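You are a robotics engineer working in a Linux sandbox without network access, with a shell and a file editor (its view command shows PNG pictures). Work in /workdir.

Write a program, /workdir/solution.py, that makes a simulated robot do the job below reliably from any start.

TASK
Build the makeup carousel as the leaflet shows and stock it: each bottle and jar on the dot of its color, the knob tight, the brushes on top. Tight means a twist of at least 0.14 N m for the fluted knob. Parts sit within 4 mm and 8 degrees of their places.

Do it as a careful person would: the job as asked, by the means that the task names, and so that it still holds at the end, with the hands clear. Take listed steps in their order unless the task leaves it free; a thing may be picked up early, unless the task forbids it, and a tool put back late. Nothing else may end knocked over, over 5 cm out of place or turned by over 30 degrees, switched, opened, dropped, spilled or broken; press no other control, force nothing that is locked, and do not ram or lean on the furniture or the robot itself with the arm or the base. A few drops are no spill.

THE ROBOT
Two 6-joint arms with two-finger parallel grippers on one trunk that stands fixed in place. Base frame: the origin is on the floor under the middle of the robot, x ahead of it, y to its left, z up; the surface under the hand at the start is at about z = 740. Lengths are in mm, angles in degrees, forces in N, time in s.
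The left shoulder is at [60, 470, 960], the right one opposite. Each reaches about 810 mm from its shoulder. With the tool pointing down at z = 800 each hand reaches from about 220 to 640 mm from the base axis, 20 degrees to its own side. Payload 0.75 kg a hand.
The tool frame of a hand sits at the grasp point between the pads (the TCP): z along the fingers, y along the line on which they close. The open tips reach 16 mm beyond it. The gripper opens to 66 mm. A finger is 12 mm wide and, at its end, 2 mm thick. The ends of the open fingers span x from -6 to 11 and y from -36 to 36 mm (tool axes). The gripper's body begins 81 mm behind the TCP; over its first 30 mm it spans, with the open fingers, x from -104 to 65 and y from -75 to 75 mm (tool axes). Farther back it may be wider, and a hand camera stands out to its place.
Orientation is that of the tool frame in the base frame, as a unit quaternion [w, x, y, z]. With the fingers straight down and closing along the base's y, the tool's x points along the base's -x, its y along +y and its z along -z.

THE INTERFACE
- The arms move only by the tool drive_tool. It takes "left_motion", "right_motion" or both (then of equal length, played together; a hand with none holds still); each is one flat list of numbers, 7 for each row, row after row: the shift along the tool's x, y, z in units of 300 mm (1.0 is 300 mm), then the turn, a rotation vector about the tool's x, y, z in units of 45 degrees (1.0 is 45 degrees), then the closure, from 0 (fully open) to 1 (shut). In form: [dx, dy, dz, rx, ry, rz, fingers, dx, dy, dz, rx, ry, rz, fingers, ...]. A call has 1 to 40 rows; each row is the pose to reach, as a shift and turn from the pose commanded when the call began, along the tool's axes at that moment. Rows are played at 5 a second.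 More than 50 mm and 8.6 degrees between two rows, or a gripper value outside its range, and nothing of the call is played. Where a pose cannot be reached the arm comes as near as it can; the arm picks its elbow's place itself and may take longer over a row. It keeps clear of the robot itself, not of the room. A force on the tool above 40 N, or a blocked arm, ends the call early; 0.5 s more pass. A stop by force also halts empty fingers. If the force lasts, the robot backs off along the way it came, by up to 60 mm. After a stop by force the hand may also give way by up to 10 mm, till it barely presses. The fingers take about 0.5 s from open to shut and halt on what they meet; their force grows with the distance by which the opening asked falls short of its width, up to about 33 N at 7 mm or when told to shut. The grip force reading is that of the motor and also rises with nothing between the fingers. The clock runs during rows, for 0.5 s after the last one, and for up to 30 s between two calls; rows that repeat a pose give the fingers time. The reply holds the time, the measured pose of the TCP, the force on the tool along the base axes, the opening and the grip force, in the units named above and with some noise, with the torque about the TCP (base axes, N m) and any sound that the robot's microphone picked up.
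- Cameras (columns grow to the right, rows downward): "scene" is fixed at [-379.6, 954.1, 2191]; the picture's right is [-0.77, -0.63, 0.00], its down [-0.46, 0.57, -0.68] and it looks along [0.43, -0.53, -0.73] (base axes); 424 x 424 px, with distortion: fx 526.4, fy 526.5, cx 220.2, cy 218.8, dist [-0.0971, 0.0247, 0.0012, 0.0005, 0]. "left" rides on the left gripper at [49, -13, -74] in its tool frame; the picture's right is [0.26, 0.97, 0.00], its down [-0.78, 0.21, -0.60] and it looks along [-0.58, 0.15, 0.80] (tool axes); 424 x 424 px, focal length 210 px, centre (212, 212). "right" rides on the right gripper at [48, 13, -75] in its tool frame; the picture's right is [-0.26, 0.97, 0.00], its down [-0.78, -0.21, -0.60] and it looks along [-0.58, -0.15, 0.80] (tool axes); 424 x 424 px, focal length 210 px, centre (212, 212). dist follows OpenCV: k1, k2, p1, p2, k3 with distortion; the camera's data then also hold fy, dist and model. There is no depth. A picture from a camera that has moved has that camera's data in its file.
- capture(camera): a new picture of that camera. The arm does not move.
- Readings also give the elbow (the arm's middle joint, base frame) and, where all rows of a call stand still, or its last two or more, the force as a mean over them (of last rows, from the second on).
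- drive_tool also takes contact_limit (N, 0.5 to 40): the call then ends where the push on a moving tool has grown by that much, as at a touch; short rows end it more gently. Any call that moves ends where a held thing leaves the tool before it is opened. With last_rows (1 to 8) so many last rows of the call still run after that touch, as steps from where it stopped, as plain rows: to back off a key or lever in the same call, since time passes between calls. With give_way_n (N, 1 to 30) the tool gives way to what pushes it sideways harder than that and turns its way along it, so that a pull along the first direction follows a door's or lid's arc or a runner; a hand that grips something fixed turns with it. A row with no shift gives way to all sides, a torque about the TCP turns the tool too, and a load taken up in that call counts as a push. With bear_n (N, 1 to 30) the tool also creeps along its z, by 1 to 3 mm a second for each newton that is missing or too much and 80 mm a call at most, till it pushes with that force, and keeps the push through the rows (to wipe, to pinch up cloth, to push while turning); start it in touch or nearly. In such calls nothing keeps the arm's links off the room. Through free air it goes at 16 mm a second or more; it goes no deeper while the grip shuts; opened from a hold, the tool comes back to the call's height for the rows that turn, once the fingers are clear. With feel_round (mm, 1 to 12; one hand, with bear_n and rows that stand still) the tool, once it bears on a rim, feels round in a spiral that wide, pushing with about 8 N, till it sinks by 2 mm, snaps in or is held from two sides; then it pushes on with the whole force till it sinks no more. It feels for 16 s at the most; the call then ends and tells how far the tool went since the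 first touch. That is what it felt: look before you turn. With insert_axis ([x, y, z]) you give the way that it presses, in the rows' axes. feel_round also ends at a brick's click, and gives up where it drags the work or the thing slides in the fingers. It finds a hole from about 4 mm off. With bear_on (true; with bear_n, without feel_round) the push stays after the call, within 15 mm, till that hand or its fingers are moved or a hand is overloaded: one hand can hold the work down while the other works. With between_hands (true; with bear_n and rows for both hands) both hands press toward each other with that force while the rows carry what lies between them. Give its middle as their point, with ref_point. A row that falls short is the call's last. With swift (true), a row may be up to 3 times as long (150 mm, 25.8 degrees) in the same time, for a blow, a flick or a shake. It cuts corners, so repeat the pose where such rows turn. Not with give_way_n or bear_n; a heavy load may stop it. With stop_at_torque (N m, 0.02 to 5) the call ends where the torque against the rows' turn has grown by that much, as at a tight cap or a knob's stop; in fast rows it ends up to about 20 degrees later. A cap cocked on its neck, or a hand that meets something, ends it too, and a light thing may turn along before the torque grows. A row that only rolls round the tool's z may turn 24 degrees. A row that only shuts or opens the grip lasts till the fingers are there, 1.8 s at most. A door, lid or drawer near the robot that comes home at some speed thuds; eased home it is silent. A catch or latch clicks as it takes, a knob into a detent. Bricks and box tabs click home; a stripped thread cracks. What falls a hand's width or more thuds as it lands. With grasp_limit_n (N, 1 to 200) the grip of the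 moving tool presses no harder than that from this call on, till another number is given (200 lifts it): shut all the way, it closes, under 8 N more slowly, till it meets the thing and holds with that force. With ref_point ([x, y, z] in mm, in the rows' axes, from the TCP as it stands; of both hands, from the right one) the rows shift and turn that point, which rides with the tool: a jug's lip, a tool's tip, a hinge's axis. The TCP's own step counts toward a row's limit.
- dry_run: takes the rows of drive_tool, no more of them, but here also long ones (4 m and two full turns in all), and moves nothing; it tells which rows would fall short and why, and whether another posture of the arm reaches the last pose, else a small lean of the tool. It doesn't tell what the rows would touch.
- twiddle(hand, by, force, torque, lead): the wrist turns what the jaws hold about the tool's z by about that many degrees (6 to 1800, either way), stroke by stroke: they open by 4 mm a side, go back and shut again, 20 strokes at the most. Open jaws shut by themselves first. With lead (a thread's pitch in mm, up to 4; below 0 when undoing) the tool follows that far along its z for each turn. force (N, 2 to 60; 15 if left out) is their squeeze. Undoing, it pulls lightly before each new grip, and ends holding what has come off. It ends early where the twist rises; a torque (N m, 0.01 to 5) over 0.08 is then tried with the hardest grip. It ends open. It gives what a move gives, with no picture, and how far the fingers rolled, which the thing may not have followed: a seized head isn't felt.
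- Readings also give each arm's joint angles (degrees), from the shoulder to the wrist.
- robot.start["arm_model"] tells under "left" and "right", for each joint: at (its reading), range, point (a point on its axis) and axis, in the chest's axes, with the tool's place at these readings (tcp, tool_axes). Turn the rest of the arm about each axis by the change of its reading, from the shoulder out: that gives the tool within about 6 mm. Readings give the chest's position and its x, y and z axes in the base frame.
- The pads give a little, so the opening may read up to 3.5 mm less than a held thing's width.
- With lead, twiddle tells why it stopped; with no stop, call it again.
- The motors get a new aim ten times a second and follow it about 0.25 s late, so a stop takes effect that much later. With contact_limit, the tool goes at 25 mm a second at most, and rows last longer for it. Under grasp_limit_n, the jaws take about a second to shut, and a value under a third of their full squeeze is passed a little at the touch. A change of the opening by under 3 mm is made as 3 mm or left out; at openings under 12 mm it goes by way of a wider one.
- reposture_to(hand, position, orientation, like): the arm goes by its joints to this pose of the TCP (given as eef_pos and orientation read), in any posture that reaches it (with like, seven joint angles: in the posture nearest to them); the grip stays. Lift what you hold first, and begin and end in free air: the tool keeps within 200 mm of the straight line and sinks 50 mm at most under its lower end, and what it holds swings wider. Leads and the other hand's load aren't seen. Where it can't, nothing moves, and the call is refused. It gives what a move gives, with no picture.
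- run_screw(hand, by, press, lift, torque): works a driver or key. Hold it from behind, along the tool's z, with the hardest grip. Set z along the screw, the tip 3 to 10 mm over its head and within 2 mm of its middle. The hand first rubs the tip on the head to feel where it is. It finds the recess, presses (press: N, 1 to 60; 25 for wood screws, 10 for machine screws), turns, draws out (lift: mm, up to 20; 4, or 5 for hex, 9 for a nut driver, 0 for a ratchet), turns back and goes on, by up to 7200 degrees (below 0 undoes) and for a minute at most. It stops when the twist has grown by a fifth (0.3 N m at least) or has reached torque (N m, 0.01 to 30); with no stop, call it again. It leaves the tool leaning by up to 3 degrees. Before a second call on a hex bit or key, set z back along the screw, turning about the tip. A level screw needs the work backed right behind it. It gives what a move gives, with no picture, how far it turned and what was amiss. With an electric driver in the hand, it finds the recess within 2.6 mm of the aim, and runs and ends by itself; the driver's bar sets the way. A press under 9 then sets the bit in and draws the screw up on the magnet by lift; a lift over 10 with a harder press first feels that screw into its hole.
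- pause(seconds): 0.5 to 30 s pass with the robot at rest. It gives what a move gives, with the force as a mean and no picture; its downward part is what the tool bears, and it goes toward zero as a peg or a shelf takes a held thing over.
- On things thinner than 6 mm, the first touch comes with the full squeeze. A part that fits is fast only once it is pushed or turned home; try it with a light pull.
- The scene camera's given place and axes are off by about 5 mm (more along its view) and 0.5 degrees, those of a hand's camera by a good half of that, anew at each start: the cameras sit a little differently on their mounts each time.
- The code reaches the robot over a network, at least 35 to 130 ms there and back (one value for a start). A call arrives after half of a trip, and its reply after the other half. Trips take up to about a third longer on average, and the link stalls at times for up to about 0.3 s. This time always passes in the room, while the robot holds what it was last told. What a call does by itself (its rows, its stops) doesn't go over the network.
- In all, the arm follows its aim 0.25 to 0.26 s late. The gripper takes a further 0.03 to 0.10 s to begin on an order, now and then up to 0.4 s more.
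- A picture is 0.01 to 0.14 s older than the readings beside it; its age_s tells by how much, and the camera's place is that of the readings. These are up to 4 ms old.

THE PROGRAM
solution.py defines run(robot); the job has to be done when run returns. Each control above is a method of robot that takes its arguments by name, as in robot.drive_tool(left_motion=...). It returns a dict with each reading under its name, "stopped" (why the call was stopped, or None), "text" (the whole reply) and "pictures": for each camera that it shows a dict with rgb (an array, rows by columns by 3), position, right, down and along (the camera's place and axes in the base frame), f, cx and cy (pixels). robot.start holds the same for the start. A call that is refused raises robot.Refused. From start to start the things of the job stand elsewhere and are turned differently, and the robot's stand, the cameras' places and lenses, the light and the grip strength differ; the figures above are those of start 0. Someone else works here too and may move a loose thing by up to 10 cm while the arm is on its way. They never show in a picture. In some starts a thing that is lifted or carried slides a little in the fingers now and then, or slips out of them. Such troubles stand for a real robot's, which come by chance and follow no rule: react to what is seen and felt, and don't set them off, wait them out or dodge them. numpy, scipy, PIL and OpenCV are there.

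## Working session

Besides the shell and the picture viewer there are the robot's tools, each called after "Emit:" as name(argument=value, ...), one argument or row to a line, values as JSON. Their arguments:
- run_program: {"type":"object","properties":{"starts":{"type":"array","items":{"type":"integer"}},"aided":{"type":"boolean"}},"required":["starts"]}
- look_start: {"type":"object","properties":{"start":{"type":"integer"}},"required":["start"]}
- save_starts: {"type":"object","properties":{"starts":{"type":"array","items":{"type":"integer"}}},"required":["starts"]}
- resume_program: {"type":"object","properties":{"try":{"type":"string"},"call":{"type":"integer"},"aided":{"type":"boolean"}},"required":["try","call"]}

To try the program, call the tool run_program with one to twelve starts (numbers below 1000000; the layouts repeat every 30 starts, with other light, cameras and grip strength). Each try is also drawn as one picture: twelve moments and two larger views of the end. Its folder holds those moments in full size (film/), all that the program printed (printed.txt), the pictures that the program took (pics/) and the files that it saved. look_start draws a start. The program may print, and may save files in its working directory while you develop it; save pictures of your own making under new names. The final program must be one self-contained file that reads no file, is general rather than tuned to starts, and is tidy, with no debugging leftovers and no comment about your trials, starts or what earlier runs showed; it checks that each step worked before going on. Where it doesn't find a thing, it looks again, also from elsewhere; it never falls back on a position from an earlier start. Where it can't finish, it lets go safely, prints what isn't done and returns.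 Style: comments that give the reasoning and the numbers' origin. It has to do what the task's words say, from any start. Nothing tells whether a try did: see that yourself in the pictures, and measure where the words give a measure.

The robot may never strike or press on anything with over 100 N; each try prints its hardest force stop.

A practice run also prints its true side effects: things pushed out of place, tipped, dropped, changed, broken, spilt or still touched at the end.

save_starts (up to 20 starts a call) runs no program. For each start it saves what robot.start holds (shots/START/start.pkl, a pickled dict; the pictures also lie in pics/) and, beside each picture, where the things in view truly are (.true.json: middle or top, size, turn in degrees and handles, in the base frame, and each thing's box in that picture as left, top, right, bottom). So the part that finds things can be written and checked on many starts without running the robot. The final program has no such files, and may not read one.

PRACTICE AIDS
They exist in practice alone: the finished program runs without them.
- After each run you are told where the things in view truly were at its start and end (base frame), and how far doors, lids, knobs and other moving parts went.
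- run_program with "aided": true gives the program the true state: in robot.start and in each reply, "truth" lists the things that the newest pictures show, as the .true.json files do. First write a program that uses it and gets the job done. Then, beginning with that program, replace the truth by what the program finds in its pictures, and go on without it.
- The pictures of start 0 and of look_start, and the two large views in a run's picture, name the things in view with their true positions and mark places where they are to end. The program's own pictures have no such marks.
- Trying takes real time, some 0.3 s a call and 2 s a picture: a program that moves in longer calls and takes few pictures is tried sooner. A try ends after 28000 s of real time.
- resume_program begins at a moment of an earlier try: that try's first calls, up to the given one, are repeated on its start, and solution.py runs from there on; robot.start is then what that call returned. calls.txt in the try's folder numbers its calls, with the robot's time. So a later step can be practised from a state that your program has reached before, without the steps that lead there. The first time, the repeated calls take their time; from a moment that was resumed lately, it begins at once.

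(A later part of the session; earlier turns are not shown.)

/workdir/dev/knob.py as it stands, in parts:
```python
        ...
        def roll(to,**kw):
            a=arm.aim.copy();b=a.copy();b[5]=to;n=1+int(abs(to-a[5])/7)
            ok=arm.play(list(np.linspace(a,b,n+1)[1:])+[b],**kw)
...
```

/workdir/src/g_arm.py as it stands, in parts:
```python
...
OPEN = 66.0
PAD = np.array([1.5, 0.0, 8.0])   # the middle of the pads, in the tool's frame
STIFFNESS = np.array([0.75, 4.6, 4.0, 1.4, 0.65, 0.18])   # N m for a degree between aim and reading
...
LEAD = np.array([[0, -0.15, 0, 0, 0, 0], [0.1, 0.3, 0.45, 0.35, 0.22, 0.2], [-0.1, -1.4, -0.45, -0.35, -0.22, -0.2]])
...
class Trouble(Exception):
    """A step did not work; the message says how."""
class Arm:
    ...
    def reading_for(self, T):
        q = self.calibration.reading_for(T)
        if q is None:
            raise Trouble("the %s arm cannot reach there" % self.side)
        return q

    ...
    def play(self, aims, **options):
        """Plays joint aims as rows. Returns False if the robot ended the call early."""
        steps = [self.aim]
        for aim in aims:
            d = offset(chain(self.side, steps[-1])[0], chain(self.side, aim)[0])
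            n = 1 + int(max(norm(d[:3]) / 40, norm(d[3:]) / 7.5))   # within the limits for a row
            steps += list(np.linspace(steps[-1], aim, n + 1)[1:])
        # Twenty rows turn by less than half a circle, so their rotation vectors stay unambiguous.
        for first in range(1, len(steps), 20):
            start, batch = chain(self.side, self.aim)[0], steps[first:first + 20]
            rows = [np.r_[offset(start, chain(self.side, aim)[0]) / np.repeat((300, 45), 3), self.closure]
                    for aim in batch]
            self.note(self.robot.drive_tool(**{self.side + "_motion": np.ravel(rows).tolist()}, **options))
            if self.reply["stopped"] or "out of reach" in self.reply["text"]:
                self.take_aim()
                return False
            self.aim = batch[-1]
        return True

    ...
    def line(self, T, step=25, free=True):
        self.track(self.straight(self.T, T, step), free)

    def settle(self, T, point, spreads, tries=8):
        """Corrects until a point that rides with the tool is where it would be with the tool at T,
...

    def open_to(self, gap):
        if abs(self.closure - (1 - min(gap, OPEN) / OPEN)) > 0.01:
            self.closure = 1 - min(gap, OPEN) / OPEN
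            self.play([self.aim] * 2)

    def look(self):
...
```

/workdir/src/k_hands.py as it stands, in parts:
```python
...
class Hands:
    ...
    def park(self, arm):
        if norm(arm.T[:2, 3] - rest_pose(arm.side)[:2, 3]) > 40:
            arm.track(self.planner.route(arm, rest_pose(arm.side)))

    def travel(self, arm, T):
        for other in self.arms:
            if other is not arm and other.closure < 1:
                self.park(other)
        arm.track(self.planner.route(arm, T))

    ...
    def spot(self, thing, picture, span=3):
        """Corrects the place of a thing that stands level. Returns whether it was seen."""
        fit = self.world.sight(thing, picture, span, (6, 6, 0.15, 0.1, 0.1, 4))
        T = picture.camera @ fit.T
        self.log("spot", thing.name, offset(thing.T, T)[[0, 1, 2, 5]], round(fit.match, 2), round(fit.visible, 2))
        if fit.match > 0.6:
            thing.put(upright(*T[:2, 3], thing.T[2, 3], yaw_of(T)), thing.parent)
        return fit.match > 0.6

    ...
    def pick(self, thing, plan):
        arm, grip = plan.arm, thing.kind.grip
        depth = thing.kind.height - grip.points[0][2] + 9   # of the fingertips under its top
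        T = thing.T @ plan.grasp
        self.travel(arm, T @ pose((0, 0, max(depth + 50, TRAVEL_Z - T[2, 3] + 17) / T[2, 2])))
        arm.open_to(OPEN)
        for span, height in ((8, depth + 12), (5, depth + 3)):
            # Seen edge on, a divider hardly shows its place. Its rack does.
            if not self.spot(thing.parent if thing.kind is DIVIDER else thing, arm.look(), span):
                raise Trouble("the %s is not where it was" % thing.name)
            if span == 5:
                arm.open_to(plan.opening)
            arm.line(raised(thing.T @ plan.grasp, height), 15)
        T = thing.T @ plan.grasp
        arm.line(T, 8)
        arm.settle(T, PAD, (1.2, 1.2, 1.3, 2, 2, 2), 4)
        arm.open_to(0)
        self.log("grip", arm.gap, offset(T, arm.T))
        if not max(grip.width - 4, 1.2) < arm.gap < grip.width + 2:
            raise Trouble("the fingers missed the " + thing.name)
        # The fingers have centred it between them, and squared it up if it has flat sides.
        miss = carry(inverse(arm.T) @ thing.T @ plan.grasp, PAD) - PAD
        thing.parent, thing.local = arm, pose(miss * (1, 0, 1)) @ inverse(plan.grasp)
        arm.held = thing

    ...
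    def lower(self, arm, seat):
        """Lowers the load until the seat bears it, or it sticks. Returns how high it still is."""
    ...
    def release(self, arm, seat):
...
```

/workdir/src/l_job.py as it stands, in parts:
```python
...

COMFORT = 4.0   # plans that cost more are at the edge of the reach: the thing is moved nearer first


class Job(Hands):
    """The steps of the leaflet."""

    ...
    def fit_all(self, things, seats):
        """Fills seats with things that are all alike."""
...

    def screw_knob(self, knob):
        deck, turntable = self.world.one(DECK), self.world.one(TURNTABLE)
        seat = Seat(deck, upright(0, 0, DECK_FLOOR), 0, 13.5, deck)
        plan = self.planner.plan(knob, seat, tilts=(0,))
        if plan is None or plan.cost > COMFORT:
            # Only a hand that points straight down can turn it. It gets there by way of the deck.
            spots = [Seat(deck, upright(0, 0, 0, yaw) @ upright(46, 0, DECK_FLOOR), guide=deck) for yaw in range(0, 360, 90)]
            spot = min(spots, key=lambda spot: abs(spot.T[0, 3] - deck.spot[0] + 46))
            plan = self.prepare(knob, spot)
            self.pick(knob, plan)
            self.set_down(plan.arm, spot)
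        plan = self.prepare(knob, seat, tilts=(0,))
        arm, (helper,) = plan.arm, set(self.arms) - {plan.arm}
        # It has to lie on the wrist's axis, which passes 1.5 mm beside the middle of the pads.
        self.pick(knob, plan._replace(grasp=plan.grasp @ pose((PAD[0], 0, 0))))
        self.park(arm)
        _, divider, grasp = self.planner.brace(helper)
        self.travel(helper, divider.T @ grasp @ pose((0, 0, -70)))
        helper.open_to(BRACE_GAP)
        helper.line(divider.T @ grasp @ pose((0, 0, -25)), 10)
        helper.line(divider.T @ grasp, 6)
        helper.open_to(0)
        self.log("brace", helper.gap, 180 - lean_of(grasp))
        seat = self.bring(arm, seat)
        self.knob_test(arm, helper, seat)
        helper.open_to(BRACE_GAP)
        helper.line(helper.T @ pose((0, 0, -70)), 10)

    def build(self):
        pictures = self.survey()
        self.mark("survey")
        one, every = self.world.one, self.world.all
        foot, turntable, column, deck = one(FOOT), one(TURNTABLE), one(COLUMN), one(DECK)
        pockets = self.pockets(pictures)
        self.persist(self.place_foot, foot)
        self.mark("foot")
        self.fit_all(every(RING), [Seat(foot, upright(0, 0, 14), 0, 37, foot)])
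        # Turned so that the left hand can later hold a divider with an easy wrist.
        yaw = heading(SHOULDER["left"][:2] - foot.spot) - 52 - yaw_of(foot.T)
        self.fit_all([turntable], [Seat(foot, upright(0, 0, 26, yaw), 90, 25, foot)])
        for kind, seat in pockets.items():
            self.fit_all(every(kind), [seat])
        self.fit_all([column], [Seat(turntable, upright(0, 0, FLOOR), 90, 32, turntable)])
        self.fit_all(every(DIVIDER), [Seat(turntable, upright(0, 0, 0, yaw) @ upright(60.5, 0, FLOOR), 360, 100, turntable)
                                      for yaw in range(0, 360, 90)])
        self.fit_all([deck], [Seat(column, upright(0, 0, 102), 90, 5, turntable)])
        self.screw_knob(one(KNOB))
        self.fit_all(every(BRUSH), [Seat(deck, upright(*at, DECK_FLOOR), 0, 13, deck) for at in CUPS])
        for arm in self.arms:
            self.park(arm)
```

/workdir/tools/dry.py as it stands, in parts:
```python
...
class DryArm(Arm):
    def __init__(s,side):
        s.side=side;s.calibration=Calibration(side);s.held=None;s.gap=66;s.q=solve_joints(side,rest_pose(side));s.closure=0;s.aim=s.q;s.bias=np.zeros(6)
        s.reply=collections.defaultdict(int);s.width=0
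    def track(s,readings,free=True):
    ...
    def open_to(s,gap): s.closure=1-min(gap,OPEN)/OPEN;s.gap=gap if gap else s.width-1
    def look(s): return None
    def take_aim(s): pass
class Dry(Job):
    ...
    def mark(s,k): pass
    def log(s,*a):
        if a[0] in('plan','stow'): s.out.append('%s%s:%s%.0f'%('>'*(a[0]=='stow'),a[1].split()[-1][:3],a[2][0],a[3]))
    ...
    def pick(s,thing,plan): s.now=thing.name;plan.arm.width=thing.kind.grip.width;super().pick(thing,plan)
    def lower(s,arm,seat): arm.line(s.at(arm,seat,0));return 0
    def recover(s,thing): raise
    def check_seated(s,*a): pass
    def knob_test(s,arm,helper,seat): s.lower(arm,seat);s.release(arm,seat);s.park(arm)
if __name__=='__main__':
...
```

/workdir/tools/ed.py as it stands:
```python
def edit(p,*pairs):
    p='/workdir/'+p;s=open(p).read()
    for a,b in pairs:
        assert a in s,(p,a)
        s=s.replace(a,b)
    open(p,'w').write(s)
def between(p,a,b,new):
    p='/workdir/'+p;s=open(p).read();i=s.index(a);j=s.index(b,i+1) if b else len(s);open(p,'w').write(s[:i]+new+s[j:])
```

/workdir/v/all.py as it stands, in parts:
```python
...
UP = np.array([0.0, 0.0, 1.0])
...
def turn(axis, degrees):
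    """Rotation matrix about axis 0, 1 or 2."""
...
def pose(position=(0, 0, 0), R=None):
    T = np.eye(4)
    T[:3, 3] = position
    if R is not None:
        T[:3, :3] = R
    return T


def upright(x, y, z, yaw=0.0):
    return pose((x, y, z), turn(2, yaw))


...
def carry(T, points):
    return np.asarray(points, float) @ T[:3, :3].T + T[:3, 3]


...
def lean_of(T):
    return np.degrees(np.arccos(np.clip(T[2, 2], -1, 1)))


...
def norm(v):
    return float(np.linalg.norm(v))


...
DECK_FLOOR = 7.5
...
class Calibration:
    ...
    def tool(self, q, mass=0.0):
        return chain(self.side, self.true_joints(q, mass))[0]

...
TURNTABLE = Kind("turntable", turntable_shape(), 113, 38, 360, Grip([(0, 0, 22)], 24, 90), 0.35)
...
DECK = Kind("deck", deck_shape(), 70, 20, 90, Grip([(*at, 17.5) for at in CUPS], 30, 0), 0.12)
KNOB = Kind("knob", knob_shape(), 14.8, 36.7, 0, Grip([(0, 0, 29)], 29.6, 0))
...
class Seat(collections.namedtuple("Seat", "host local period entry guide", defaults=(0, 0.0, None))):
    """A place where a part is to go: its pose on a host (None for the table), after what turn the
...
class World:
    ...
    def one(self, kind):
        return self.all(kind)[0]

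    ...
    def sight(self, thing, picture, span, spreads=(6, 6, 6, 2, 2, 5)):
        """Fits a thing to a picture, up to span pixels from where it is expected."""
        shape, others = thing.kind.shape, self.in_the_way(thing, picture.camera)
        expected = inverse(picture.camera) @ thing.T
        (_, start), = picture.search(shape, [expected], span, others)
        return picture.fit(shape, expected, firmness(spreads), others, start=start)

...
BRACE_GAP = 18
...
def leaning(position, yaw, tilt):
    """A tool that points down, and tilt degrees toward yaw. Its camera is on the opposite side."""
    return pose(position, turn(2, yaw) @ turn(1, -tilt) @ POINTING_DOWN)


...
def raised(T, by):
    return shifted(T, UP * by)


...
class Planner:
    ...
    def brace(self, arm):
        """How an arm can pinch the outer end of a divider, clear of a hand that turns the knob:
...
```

```bash
cd /workdir
cat > /tmp/e.py <<'E'
import sys;sys.path.insert(0,'tools')
from ed import *
edit('src/g_arm.py',
("""            n = 1 + int(max(norm(d[:3]) / 40, norm(d[3:]) / 7.5))   # within the limits for a row
""","""            rolls = np.array_equal(steps[-1][:5], aim[:5])
            n = 1 + int(max(norm(d[:3]) / 40, norm(d[3:]) / (16 if rolls else 7.5)))   # within the limits for a row
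"""),
("""    def open_to(self, gap):
        if abs(self.closure - (1 - min(gap, OPEN) / OPEN)) > 0.01:
            self.closure = 1 - min(gap, OPEN) / OPEN
            self.play([self.aim] * 2)
""","""    def roll(self, angle):
        \"\"\"Rolls the wrist to an angle. Returns the twist (N m) that it then bears, going by its lag.\"\"\"
        for step in np.linspace(self.aim[5], angle, 2 + int(abs(angle - self.aim[5]) / 160))[1:]:
            if not self.play([np.r_[self.aim[:5], step]] * 2):
                raise Trouble("the %s wrist was stopped" % self.side)
        return (self.aim[5] - self.q[5] - LEAD[1, 5]) * STIFFNESS[5]

    def open_to(self, gap):
        if abs(self.closure - (1 - min(gap, OPEN) / OPEN)) > 0.01:
            self.closure = 1 - min(gap, OPEN) / OPEN
            self.play([self.aim] * 2)

    def shut(self, force=200):
        self.closure = 1.0
        self.play([self.aim] * 2, grasp_limit_n=force)
"""))
edit('src/k_hands.py',("        arm.open_to(0)\n","        arm.shut()\n"),
("""        T = picture.camera @ fit.T
        self.log("spot\"""","""        if fit.match < 0.7 and thing.kind in (TURNTABLE, DECK):   # these turn at a touch
            before, fits = thing.local, [fit]
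            for yaw in np.arange(-12, 13, 2.0):
                thing.local = before @ upright(0, 0, 0, yaw)
                fits.append(self.world.sight(thing, picture, span, (6, 6, 0.15, 0.1, 0.1, 4)))
            thing.local, fit = before, max(fits, key=evidence)
        T = picture.camera @ fit.T
        self.log("spot\""""))
between('src/l_job.py','    def screw_knob','    def build','''    @contextlib.contextmanager
    def braced(self, arm):
        """An arm pinches a divider meanwhile, so that the carousel cannot turn."""
        _, divider, grasp = self.planner.brace(arm)
        self.travel(arm, divider.T @ grasp @ pose((0, 0, -70)))
        arm.open_to(OPEN)
        self.spot(self.world.one(TURNTABLE), arm.look())
        arm.open_to(BRACE_GAP)
        arm.line(divider.T @ grasp @ pose((0, 0, -25)), 10)
        arm.line(divider.T @ grasp, 6)
        arm.settle(divider.T @ grasp, PAD, (2, 2, 3, 3, 3, 3), 2)
        arm.shut()
        try:
            self.log("brace", arm.gap, 180 - lean_of(grasp))
            if not 1.2 < arm.gap < 6:
                raise Trouble("the fingers missed the divider")
            yield
        finally:
            arm.open_to(BRACE_GAP)
            arm.line(arm.T @ pose((0, 0, -70)), 10)

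    def knob_height(self, knob, picture):
        """Sees how far above the deck the knob is on its stud."""
        deck, fits = knob.parent, []
        self.spot(deck, picture)
        for height in (0, 3, THREAD):
            knob.local = upright(0, 0, DECK_FLOOR + height)
            fits.append(self.world.sight(knob, picture, 0, (0.5, 0.5, 2, 0.5, 0.5, 5)))
        fit = max(fits, key=evidence)
        knob.local = upright(0, 0, (picture.camera @ fit.T)[2, 3] - deck.T[2, 3])
        self.log("knob", round(knob.local[2, 3] - DECK_FLOOR, 1), round(fit.match, 2))
        if fit.match < 0.5:
            raise Trouble("the knob is not on its stud")
        return knob.local[2, 3] - DECK_FLOOR

    def stroke(self, arm):
        """Turns the knob as far as the wrist goes. Returns whether it has become tight."""
        # A grip of 12 N slips at about 0.25 N m, so a long step cannot strip the thread.
        arm.shut(12)
        while arm.aim[5] < STROKE - 1:
            twist = arm.roll(min(arm.aim[5] + 60, STROKE))
            self.log("twist", round(arm.aim[5]), round(twist, 2), arm.reply[arm.side + "_torque"][2])
            if twist > 0.1:   # running free, it takes less
                arm.shut()
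                twists = [0]
                # Once it bears on the deck, the twist grows by 0.01 N m a degree.
                while arm.aim[5] < STROKE + 10 and (len(twists) < 5 or max(twists[-3:]) > 0.09):
                    twists.append(arm.roll(arm.aim[5] + 4))
                    self.log("fine", round(arm.aim[5]), round(twists[-1], 2), arm.reply[arm.side + "_torque"][2])
                    if min(twists[-2:]) > TIGHT:
                        return True
                arm.shut(12)
        return False

    def tighten(self, knob):
        helper, arm = self.arms

        def on_knob(above):
            q = arm.reading_for(leaning(carry(knob.T, UP * (KNOB.grip.points[0][2] + PAD[2] + above)), 0, 0))
            return arm.calibration.tool(np.r_[q[:5], -STROKE])

        self.park(arm)
        with self.braced(helper):
            self.travel(arm, on_knob(45))
            arm.open_to(KNOB.grip.width + 18)
            try:
                self.knob_height(knob, arm.look())
                arm.line(on_knob(0), 8)
                for _ in range(14):   # twice as many strokes as the thread is long
                    arm.settle(on_knob(0), PAD * (0, 0, 1), (1.7, 1.7, 3, 1.5, 1.5, 10), 3)
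                    tight = self.stroke(arm)
                    arm.roll(arm.q[5])
                    arm.open_to(KNOB.grip.width + 14)
                    arm.roll(-STROKE)
                    if self.knob_height(knob, arm.look()) < 2.5 and tight:
                        return
                raise Trouble("the knob does not get tight")
            finally:
                arm.open_to(KNOB.grip.width + 14)
                arm.line(raised(arm.T, 45), 12)
                self.park(arm)

''')
edit('src/l_job.py',("""        self.screw_knob(one(KNOB))
""","""        self.fit_all(every(KNOB), [Seat(deck, upright(0, 0, DECK_FLOOR + THREAD), 0, 7.2, deck)])
        self.tighten(one(KNOB))
        self.mark("tight")
"""),
("""the thing is moved nearer first
""","""the thing is moved nearer first
THREAD = 6.3    # how far above the deck the knob rests on the stud before it is turned
STROKE = 150    # how far the wrist rolls each way to turn the knob
TIGHT = 0.21    # N m: the 0.14 that is asked for, and twice the error of the wrist's measure
"""))
between('dev/full.py','    def knob_test','    h=Job','')
edit('tools/dry.py',("    def knob_test(s,arm,helper,seat): s.lower(arm,seat);s.release(arm,seat);s.park(arm)","    def knob_height(s,*a): return 0\n    def stroke(s,arm): return True"),
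("    def look(s): return None","    def shut(s,f=0): s.open_to(0)\n    def roll(s,a): pass\n    def look(s): return None"),
("s.reply=collections.defaultdict(int);s.width=0","s.reply=collections.defaultdict(int);s.width=4"),
("    def lower(s,arm,seat)","    def release(s,arm,seat): super().release(arm,seat);arm.width=4\n    def lower(s,arm,seat)"))
E
python3 /tmp/e.py; cd tools; (OMP_NUM_THREADS=1 python3 dry.py 0 1 2 26 > /tmp/a.txt &  OMP_NUM_THREADS=1 python3 dry.py 4 8 9 23 > /tmp/b.txt; wait); cat /tmp/a.txt /tmp/b.txt; cd ..; python3 tools/build.py full
```

```text
0 [582, 513] >col:r0 >jar:r0 rin:r1 tur:l0 jar:r0 jar:r0 lac:r0 lac:r0 per:r0 fou:r0 fou:r0 col:r0 div:r2 div:r2 div:r2 div:r1 dec:r0 kno:l0 bru:l1 bru:l0 bru:l0 bru:l0 2533 17  
1 [583, 533] >jar:r0 >lac:r0 >bru:l0 rin:l2 tur:l0 jar:r0 jar:l0 lac:r0 lac:r0 per:r0 fou:r0 fou:r0 col:l0 div:r2 div:r2 div:r0 div:r0 dec:r0 kno:l1 bru:l1 bru:l0 bru:l0 bru:l0 2870 19  
2 [573, 522] >rin:l0 >lac:r0 >fou:r0 rin:l2 tur:l0 jar:r0 jar:r1 lac:r0 lac:r0 per:r0 fou:r0 fou:r0 col:l0 div:r2 div:r2 div:r2 div:r1 dec:r0 kno:r0 bru:l0 bru:l0 bru:l0 bru:l0 2628 17  
26 [605, 522] >rin:r0 >per:r0 >lac:l0 rin:r2 tur:l1 jar:r0 >jar:r7 jar:r0 lac:r0 lac:l1 per:r0 fou:r0 fou:r0 col:l0 div:r2 div:r2 div:r0 div:r0 dec:r0 kno:l0 bru:l0 bru:l0 bru:r0 bru:l0 3023 19 ['limit teal jar [ 30.  20.  90.  50.   0. -60.]', 'limit teal jar [ 30.  20. 100.  50.   0. -60.]', 'limit teal jar [ 30.  30.  80.  30.   0. -40.]'] 
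4 [573, 522] >jar:l0 >bru:l0 rin:r1 tur:l0 jar:r0 jar:l0 lac:r0 lac:r0 per:r0 fou:r0 col:l0 div:r2 div:r2 div:r1 div:r0 dec:r0 kno:r0 bru:l0 bru:l0 bru:l0 bru:l0 2491 17  
8 [583, 533] >rin:r0 >lac:l0 >lac:r1 >bru:l0 rin:r2 tur:l0 jar:r0 jar:r1 lac:r0 lac:l1 per:r0 fou:r0 fou:r0 col:l0 div:r2 div:r2 div:r1 div:r1 dec:r0 kno:r0 bru:l1 bru:l0 bru:l0 bru:l0 2859 17  
9 [573, 522] >rin:r0 >jar:r0 >bru:l0 rin:r1 tur:l0 jar:r0 jar:r0 lac:r0 lac:r0 per:r0 fou:r0 fou:l0 col:l0 div:r2 div:r2 div:r2 div:r1 dec:r1 kno:r0 bru:l0 bru:l0 bru:l0 bru:l0 2645 18  
23 [582, 513] >rin:r0 >lac:r0 >fou:l0 rin:r1 tur:l0 jar:r0 jar:r0 lac:r0 lac:r0 per:r0 fou:r0 fou:l1 col:r0 div:r2 div:r2 div:r2 div:r1 dec:r0 kno:l0 bru:l1 bru:l0 bru:l0 bru:l0 2831 20  
2075 lines
```

```bash
cd /workdir; wc -l src/*.py dev/*.py tools/*.py; ls runs | tail -5
```

```text
   101 src/a_head.py
   133 src/b_shape.py
   202 src/c_parts.py
   193 src/d_view.py
    87 src/e_kin.py
    88 src/f_cal.py
   160 src/g_arm.py
   170 src/h_find.py
   198 src/i_world.py
   222 src/j_plan.py
   232 src/k_hands.py
   244 src/l_job.py
    54 dev/e1.py
    16 dev/e2.py
    25 dev/e3.py
    22 dev/e4.py
    22 dev/e5.py
    29 dev/e6.py
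    28 dev/e7.py
    34 dev/e8.py
    12 dev/full.py
    71 dev/knob.py
    29 dev/spy.py
    13 dev/survey.py
    64 tools/ba.py
    76 tools/base0.py
     4 tools/build.py
    48 tools/dry.py
     8 tools/ed.py
    18 tools/jumps.py
    41 tools/lib.py
    17 tools/m_cal.py
    28 tools/m_cp.py
    30 tools/m_err.py
    62 tools/m_err2.py
    29 tools/m_parts.py
    53 tools/m_parts2.py
    28 tools/m_tt.py
    19 tools/maps.py
    16 tools/mont.py
    45 tools/shapefit.py
    13 tools/t1.py
    25 tools/t10.py
    16 tools/t11.py
    25 tools/t12.py
    11 tools/t13.py
    15 tools/t14.py
    38 tools/t2.py
    17 tools/t3.py
    30 tools/t4.py
    17 tools/t5.py
    11 tools/t6.py
     9 tools/t7.py
    34 tools/t8.py
     7 tools/t9.py
  3239 total
023_start7
024_start7
025_start3
026_start3
027_start5
```

```bash
cd /workdir; cat src/a_head.py src/b_shape.py src/c_parts.py
```

```text
"""Builds and stocks the makeup carousel.

Units are mm, degrees and N. Poses are 4x4 matrices in the base frame unless a name says
otherwise; a part's own frame has its origin in the middle of its underside, z up.
"""
import collections
import contextlib
import functools
import itertools

import cv2
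import numpy as np
from scipy.optimize import linear_sum_assignment
from scipy.spatial.transform import Rotation

TABLE_Z = 740.0
UP = np.array([0.0, 0.0, 1.0])


# ------------------------------------------------------------------------------ geometry

def turn(axis, degrees):
    """Rotation matrix about axis 0, 1 or 2."""
    c, s = np.cos(np.radians(degrees)), np.sin(np.radians(degrees))
    i, j = (axis + 1) % 3, (axis + 2) % 3
    R = np.eye(3)
    R[i, i], R[i, j], R[j, i], R[j, j] = c, -s, s, c
    return R


def pose(position=(0, 0, 0), R=None):
    T = np.eye(4)
    T[:3, 3] = position
    if R is not None:
        T[:3, :3] = R
    return T


def upright(x, y, z, yaw=0.0):
    return pose((x, y, z), turn(2, yaw))


def inverse(T):
    return pose(-T[:3, :3].T @ T[:3, 3], T[:3, :3].T)


def carry(T, points):
    return np.asarray(points, float) @ T[:3, :3].T + T[:3, 3]


def nudge(d):
    """The pose for a shift d[:3] and a rotation vector d[3:] in degrees."""
    return pose(d[:3], cv2.Rodrigues(np.radians(np.asarray(d[3:], float)))[0])


def offset(A, B):
    """The d for which A @ nudge(d) is B."""
    D = inverse(A) @ B
    return np.r_[D[:3, 3], Rotation.from_matrix(D[:3, :3]).as_rotvec(degrees=True)]


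def transfer(T):
    """The matrix that turns a nudge of the frame T into the same nudge of the frame T is given in."""
    R, (x, y, z) = T[:3, :3], np.radians(T[:3, 3])
    return np.block([[R, np.array([[0, -z, y], [z, 0, -x], [-y, x, 0]]) @ R], [np.zeros((3, 3)), R]])


def firmness(spreads, about=np.eye(4)):
    """Inverse covariance of a part's pose, from six spreads that hold in the frame `about` of it."""
    A = transfer(inverse(about)) / np.array(spreads, float)[:, None]
    return A.T @ A


def shifted(T, by):
    return pose(by) @ T


def yaw_of(T):
    return np.degrees(np.arctan2(T[1, 0], T[0, 0]))


def lean_of(T):
    return np.degrees(np.arccos(np.clip(T[2, 2], -1, 1)))


def wrap(angle, period=360.0):
    return (angle + period / 2) % period - period / 2


def heading(v):
    return np.degrees(np.arctan2(v[1], v[0]))


def norm(v):
    return float(np.linalg.norm(v))


def unit(v):
    v = np.asarray(v, float)
    return v / np.maximum(np.linalg.norm(v, axis=-1, keepdims=True), 1e-9)


# -------------------------------------------------------------------------------- shapes

# What is known of the colour on the inner side of an edge, as a direction in RGB.
CUES = collections.defaultdict(lambda: (0, 0, 0), white=(1, 1, 1), black=(-1, -1, -1), red=(1, -1, 0),
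                               pink=(1, -1, 0), teal=(-1, 1, 0), blue=(-1, 0, 1), purple=(0, -1, 1),
                               **dict.fromkeys(("gold", "yellow", "tan", "brown", "bristle"), (1, 0, -1)))


class Shape:
    """A part as the camera sees it: points on its edges, and painted solids that can hide them."""

    def __init__(self, spacing=1.93):
        self.spacing = spacing
        self.marks = np.zeros((0, 9))   # point, tangent (the inner side on its left), cue
        self.flanks = []
        self.solids = []

    def _mark(self, points, tangents, paint):
        columns = np.broadcast_arrays(points, tangents, np.array(CUES[paint], float))
        self.marks = np.vstack([self.marks, np.hstack(columns)])

    def line(self, a, b, paint=None):
        a, b = np.array(a, float), np.array(b, float)
        n = max(1, round(norm(b - a) / self.spacing))
        self._mark(a + np.outer((np.arange(n) + 0.5) / n, b - a), unit(b - a), paint)

    def loop(self, corners, z, paint=None, hole=False):
        corners = list(corners[::-1] if hole else corners)
        for a, b in zip(corners, corners[1:] + corners[:1]):
            self.line((*a, z), (*b, z), paint)

    def circle(self, r, z, paint=None, at=(0, 0), hole=False):
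        n = max(10, round(2 * np.pi * r / self.spacing))
        a = np.arange(n) * 2 * np.pi / n
        ring = np.c_[np.cos(a), np.sin(a), 0 * a]
        self._mark(ring * r + (*at, z), np.cross(UP, ring) * (-1 if hole else 1), paint)

    def flank(self, r0, z0, r1, z1, paint=None, at=(0, 0)):
        """The outline of a cone's or cylinder's side, which moves with the viewpoint."""
        self.flanks.append((r0, z0, r1, z1, CUES[paint], np.array([*at, 0.0])))

    def solid(self, paint, outer, bore=None):
        self.solids.append((paint, outer, bore))

    def barrel(self, paint, r, z0, z1, at=(0, 0), bore=None):
        self.flank(r, z0, r, z1, paint, at)
        self.solid(paint, prism(polygon(r, at), z0, z1), bore and prism(polygon(bore * 1.01, at), z0 - 1, z1 + 1))

    def block(self, paint, corners, z0, z1):
        self.loop(corners, z1)
        for c in corners:
            self.line((*c, z0), (*c, z1))
        self.solid(paint, prism(corners, z0, z1))

    def edges(self, eye):
        """All edge points for a viewpoint in the part's frame, hidden ones included."""
        marks, below = [self.marks], None
        for r0, z0, r1, z1, cue, at in self.flanks:
            e = eye - at
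            slope = (r1 - r0) / (z1 - z0)
            spread = np.arccos(np.clip((r0 + slope * (e[2] - z0)) / max(norm(e[:2]), 1e-6), -1, 1))
            n = max(1, round((z1 - z0) / self.spacing))
            t = (np.arange(n)[:, None] + 0.5) / n
            for way in (1, -1):
                angle = np.arctan2(e[1], e[0]) + way * spread
                out = np.array([np.cos(angle), np.sin(angle), 0])
                a, b = at + out * r0 + UP * z0, at + out * r1 + UP * z1
                # Seen from inside the cone's shadow, the side has no outline.
                tangent = unit(b - a) * way * (0.15 < spread < np.pi - 0.15)
                marks.append(np.hstack(np.broadcast_arrays(a + t * (b - a), tangent, np.array(cue, float))))
                if below and below[:2] == (r0, z0):   # between two sides, it runs along their ridge
                    angles = np.arctan2(e[1], e[0]) + way * np.arange(below[2], spread, self.spacing / r0)
                    ring = np.c_[np.cos(angles), np.sin(angles), 0 * angles]
                    marks.append(np.c_[at + ring * r0 + UP * z0, np.cross(UP, ring), np.tile(cue, (len(ring), 1))])
            below = (r1, z1, spread)
        return np.vstack(marks)

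    def cast(self, points, eye, margin=0.0):
        """For each point, the solid that the eye sees on the way to it (-1 for none) and how far
        that is along the way from the point (0) to the eye (1)."""
        which, where = np.full(len(points), -1), np.zeros(len(points))
        for k, (_, outer, bore) in enumerate(self.solids):
            near, far = crossing(outer, points, eye, -margin)
            i = np.flatnonzero(far > near)
            if bore is not None and len(i):
                enter, leave = crossing(bore, points[i], eye, margin)
                far[i] = np.where(leave < far[i], far[i], np.minimum(enter, far[i]))
            seen = far > np.maximum(near, where)
            which[seen], where[seen] = k, far[seen]
        return which, where

    def hides(self, points, eye):
        return self.cast(points, eye, 0.2)[0] >= 0

    def distance(self, points):
        """How far each point lies outside the part, at the least."""
        return np.min([outside(outer, points) if bore is None else
                       np.maximum(outside(outer, points), -outside(bore, points))
                       for _, outer, bore in self.solids], 0)


def polygon(r, at=(0, 0)):
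    n = 24 if r < 40 else 48
    a = np.arange(n) * 2 * np.pi / n
    return np.c_[np.cos(a), np.sin(a)] * r + at


def rectangle(length, width, at=(0, 0), yaw=0):
    corners = np.array([(-1, -1), (1, -1), (1, 1), (-1, 1)]) * (length / 2, width / 2) + at
    return corners @ turn(2, yaw)[:2, :2].T


def prism(corners, z0, z1, R=np.eye(3)):
    """A convex prism as rows (normal, distance) of its faces; corners run anticlockwise."""
    corners = np.asarray(corners, float)
    sides = unit(np.roll(corners, -1, 0) - corners)
    normals = np.c_[sides[:, 1], -sides[:, 0], 0 * sides[:, 0]]
    distances = np.r_[(normals[:, :2] * corners).sum(1), z1, -z0]
    return np.c_[np.vstack([normals, UP, -UP]) @ R.T, distances]


def outside(faces, points):
    return (points @ faces[:, :3].T - faces[:, 3]).max(1)


def crossing(faces, points, eye, margin):
    """From where to where (0 to 1) the way from each point to the eye is inside a convex solid."""
    start = points @ faces[:, :3].T - faces[:, 3] - margin
    fall = start - (faces[:, :3] @ eye - faces[:, 3] - margin)
    t = start / np.where(np.abs(fall) < 1e-9, 1e-9, fall)
    entering = fall > -1e-9
    return np.where(entering, t, 0).max(1).clip(0), np.where(entering, 1, t).min(1).clip(None, 1)


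# --------------------------------------------------------------------------------- parts
# All sizes were measured in close-up pictures of the hand cameras.

def foot_shape():
    s = Shape(2.93)
    s.circle(72.5, 14)
    s.circle(74.8, 10, "gold")
    s.solid("gold", prism(polygon(72.5), 0, 14))
    s.barrel("steel", 8, 14, 49)
    s.circle(5.4, 52)
    return s


def ring_shape():
    s = Shape()
    s.barrel("steel", 28, 0, 12, bore=8.55)
    s.circle(28, 0)
    s.circle(28, 12)
    s.circle(8.55, 12, hole=True)
    return s


# The turntable's pockets: the middle, the kind of thing that fits, and the pocket's turn.
POCKETS = [((36.55, 72.6), "jar"), ((72.6, 36.55), "jar"), ((72.6, -36.55), "lacquer"), ((36.55, -72.6), "lacquer"),
           ((-54.1, -56.0), "perfume"), ((-36.55, 72.6), "foundation"), ((-72.6, 36.55), "foundation")]
FLOOR, POCKET_TOP = 5.0, 19.0   # heights on the turntable


def turntable_shape():
    s = Shape(2.93)
    s.circle(113, 20.2, "white")
    s.circle(109.25, 20.2, "white", hole=True)
    s.solid("white", prism(polygon(113), 0, 20.2), prism(polygon(109.9), FLOOR - 0.5, 99))
    for at, kind in POCKETS:
        if kind in ("jar", "lacquer"):
            inner, outer = (20.65, 23.75) if kind == "jar" else (15.5, 18.65)
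            s.circle(outer, POCKET_TOP, "white", at)
            s.circle(inner, POCKET_TOP - 1, "white", at, hole=True)
            outer, inner = polygon(outer, at), polygon(inner * 1.01, at)
        else:
            sizes = ((48.0, 25.3), (55.0, 32.8)) if kind == "perfume" else ((29.3, 29.3), (36.9, 36.9))
            inner, outer = (rectangle(*size, at) for size in sizes)
            s.loop(outer, POCKET_TOP, "white")
            s.loop(inner, POCKET_TOP - 1, "white", hole=True)
        s.solid("white", prism(outer, FLOOR, POCKET_TOP), prism(inner, 0, 99))
        s.circle(10.8, FLOOR + 0.3, "black", at)
    for yaw, y in itertools.product(range(0, 360, 90), (4.8, -4.8)):
        wall = rectangle(24.5, 1.85, (97.2, y), yaw)
        s.loop(wall, 20.3, "white")
        s.solid("white", prism(wall, FLOOR, 20.3))
    s.loop(rectangle(24, 24), 36.2)
    s.solid("white", prism(rectangle(24, 24), FLOOR, 36.2))
    return s


def jar_shape(paint):
    s = Shape()
    s.barrel(paint, 19.9, 3, 28.5)
    s.circle(19.9, 3, paint)
    s.circle(19.8, 28.5)
    s.barrel(None, 20.1, 28.5, 39.5)   # the lid's side mirrors whatever is near
    s.solid("steel", prism(polygon(20.1), 39.5, 40))
    s.circle(20.1, 40)
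    return s


def lacquer_shape(paint):
    s = Shape()
    s.barrel(paint, 15, 1, 37)
    s.circle(15, 1, paint)
    s.circle(15, 37)
    s.solid(paint, prism(polygon(11), 37, 40))
    s.barrel("black", 8.08, 41.7, 74)
    s.circle(8.08, 41.7, "black")
    s.circle(8.08, 74)
    return s


def bottle_shape(paint, length, width, shoulder, cap, top):
    s = Shape()
    s.block(paint, rectangle(length, width), 1, shoulder)
    s.loop(rectangle(length, width), 1, paint)
    s.barrel(cap, 9.2, shoulder, top)
    s.circle(9.2, top)
    return s


def column_shape():
    s = Shape()
    s.block("white", rectangle(32, 32), 0, 102.3)
    s.loop(rectangle(32, 32), 0)
    s.block("white", rectangle(16, 16), 102.3, 106.3)
    s.barrel("steel", 4, 106.3, 122)
    s.circle(4, 122)
    for yaw, y in itertools.product(range(0, 360, 90), (3.9, -3.9)):
        s.block("white", rectangle(7, 3.2, (19.5, y), yaw), 0, 98)
    return s


PLATE = np.array([(-44, 0), (44, 0), (44, 50), (7.9, 100), (-44, 100)], float)   # x and z; tall side at -x


def add_divider(s, T=np.eye(4)):
    for y in (-2, 2):
        corners = carry(T, np.insert(PLATE, 1, y, axis=1))
        for a, b in zip(corners, np.roll(corners, -1, 0)):
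            s.line(a, b)
    faces = prism(PLATE, -2, 2, T[:3, :3] @ turn(0, 90))
    faces[:, 3] += faces[:, :3] @ T[:3, 3]
    s.solid("pink", faces)
    return s


RACK_SLOTS = [upright(0, 42 - 28 * i, 4, 180 * i) for i in range(4)]


def rack_shape(dividers=()):
    s = Shape(2.93)
    s.block("rack", rectangle(104.3, 116.4), 0, 19.75)
    s.loop(rectangle(104.3, 116.4), 0)
    for T in dividers:
        add_divider(s, T)
    return s


CUPS = [47.2 * turn(2, 45 + 90 * i)[:2, 0] for i in range(4)]
DECK_FLOOR = 7.5


def deck_shape():
    s = Shape(2.93)
    s.circle(69.5, 1, "pink")
    s.circle(69.5, DECK_FLOOR)
    s.loop(rectangle(16.8, 16.8), DECK_FLOOR, hole=True)
    s.solid("pink", prism(polygon(69.5), 0, DECK_FLOOR), prism(rectangle(16.8, 16.8), -1, 9))
    for at in CUPS:
        s.barrel("pink", 15.3, DECK_FLOOR, 20, at, bore=12.6)
        s.circle(14.8, 20.3, at=at)
        s.circle(12.6, 20.3, at=at, hole=True)
    return s


def knob_shape():
    s = Shape(1.47)
    s.barrel(None, 8.7, 0, 20.7)   # the hub and the flutes mirror whatever is near
    s.circle(8.7, 0)
    s.barrel(None, 14.8, 20.7, 34)
    s.circle(14.8, 20.7)
    s.solid("gold", prism(polygon(11.9), 34, 36.7))
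    s.circle(11.9, 36.7)
    return s


def brush_shape():
    s = Shape()
    s.barrel("black", 11.5, 1.2, 30.7)
    s.circle(11.5, 1.2, "black")
    s.barrel(None, 11.8, 30.7, 41.3)   # the ferrule mirrors whatever is near
    s.circle(11.8, 30.7)
    s.circle(11.9, 41.3)
    head = ((11.5, 41.3), (15.9, 56), (17.3, 61.5), (14.9, 68.5))
    for low, high in zip(head, head[1:]):
        s.flank(*low, *high, "bristle")
    s.circle(*head[-1])
    for r, z0, z1 in ((11.5, 41.3, 48), (13.5, 48, 56), (15.9, 56, 65), (14.9, 65, 68.5)):
        s.solid("bristle", prism(polygon(r), z0, z1))
    return s


# A finger's corners in the tool's frame, y counted from half the gap: the four of its tip,
# then the same four at its root (near the camera or far, inner or outer).
FINGER = np.array([(7.1, 0.6, 17.1), (-2.8, 0.6, 17.1), (7.1, 3.6, 17.1), (-2.8, 3.6, 17.1),
                   (23, 7.9, -54), (-29, 7.9, -54), (20.6, 36.7, -54), (-29, 30, -54)])


def fingers(gap):
    return [(FINGER + (0, gap / 2, 0)) * (1, way, 1) for way in (1, -1)]


def fingers_shape(gap):
    """The edges with which the open fingers stand out against the room."""
    s = Shape(1.47)
    for way, c in zip((1, -1), fingers(gap)):
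        run = [c[2] + 0.38 * (c[6] - c[2]), c[2], c[0], c[1], c[1] + 0.8 * (c[5] - c[1])][::way]
        for a, b in zip(run, run[1:]):
            if norm(a - b) > 5:
                s.line(a, b, "black")
    return s


@functools.cache
def hand_balls(side, gap):
    """Balls (middle and radius, in the tool's frame) that fill a hand, up to its wrist."""
    share = np.linspace(0, 1, 12)[:, None, None] ** 1.5
    edges = np.vstack([(c[:4] + share * (c[4:] - c[:4])).reshape(-1, 3) for c in fingers(gap)])
    body = ([(0, y, -83, 23) for y in np.linspace(-56, 56, 7)]   # the rail
            + [(x, way * (gap / 2 + 20), -54, 17) for x in (-12, 8) for way in (1, -1)]   # the fingers' roots
            + [(54, 13 * MIRROR[side], -80, 16), (-80, -8, -120, 28), (-80, 8, -120, 28)]   # cameras
            + [(0, 0, z, 38) for z in (-125, -160, -200)])
    return np.vstack([np.c_[edges, np.zeros(len(edges))], body])
```

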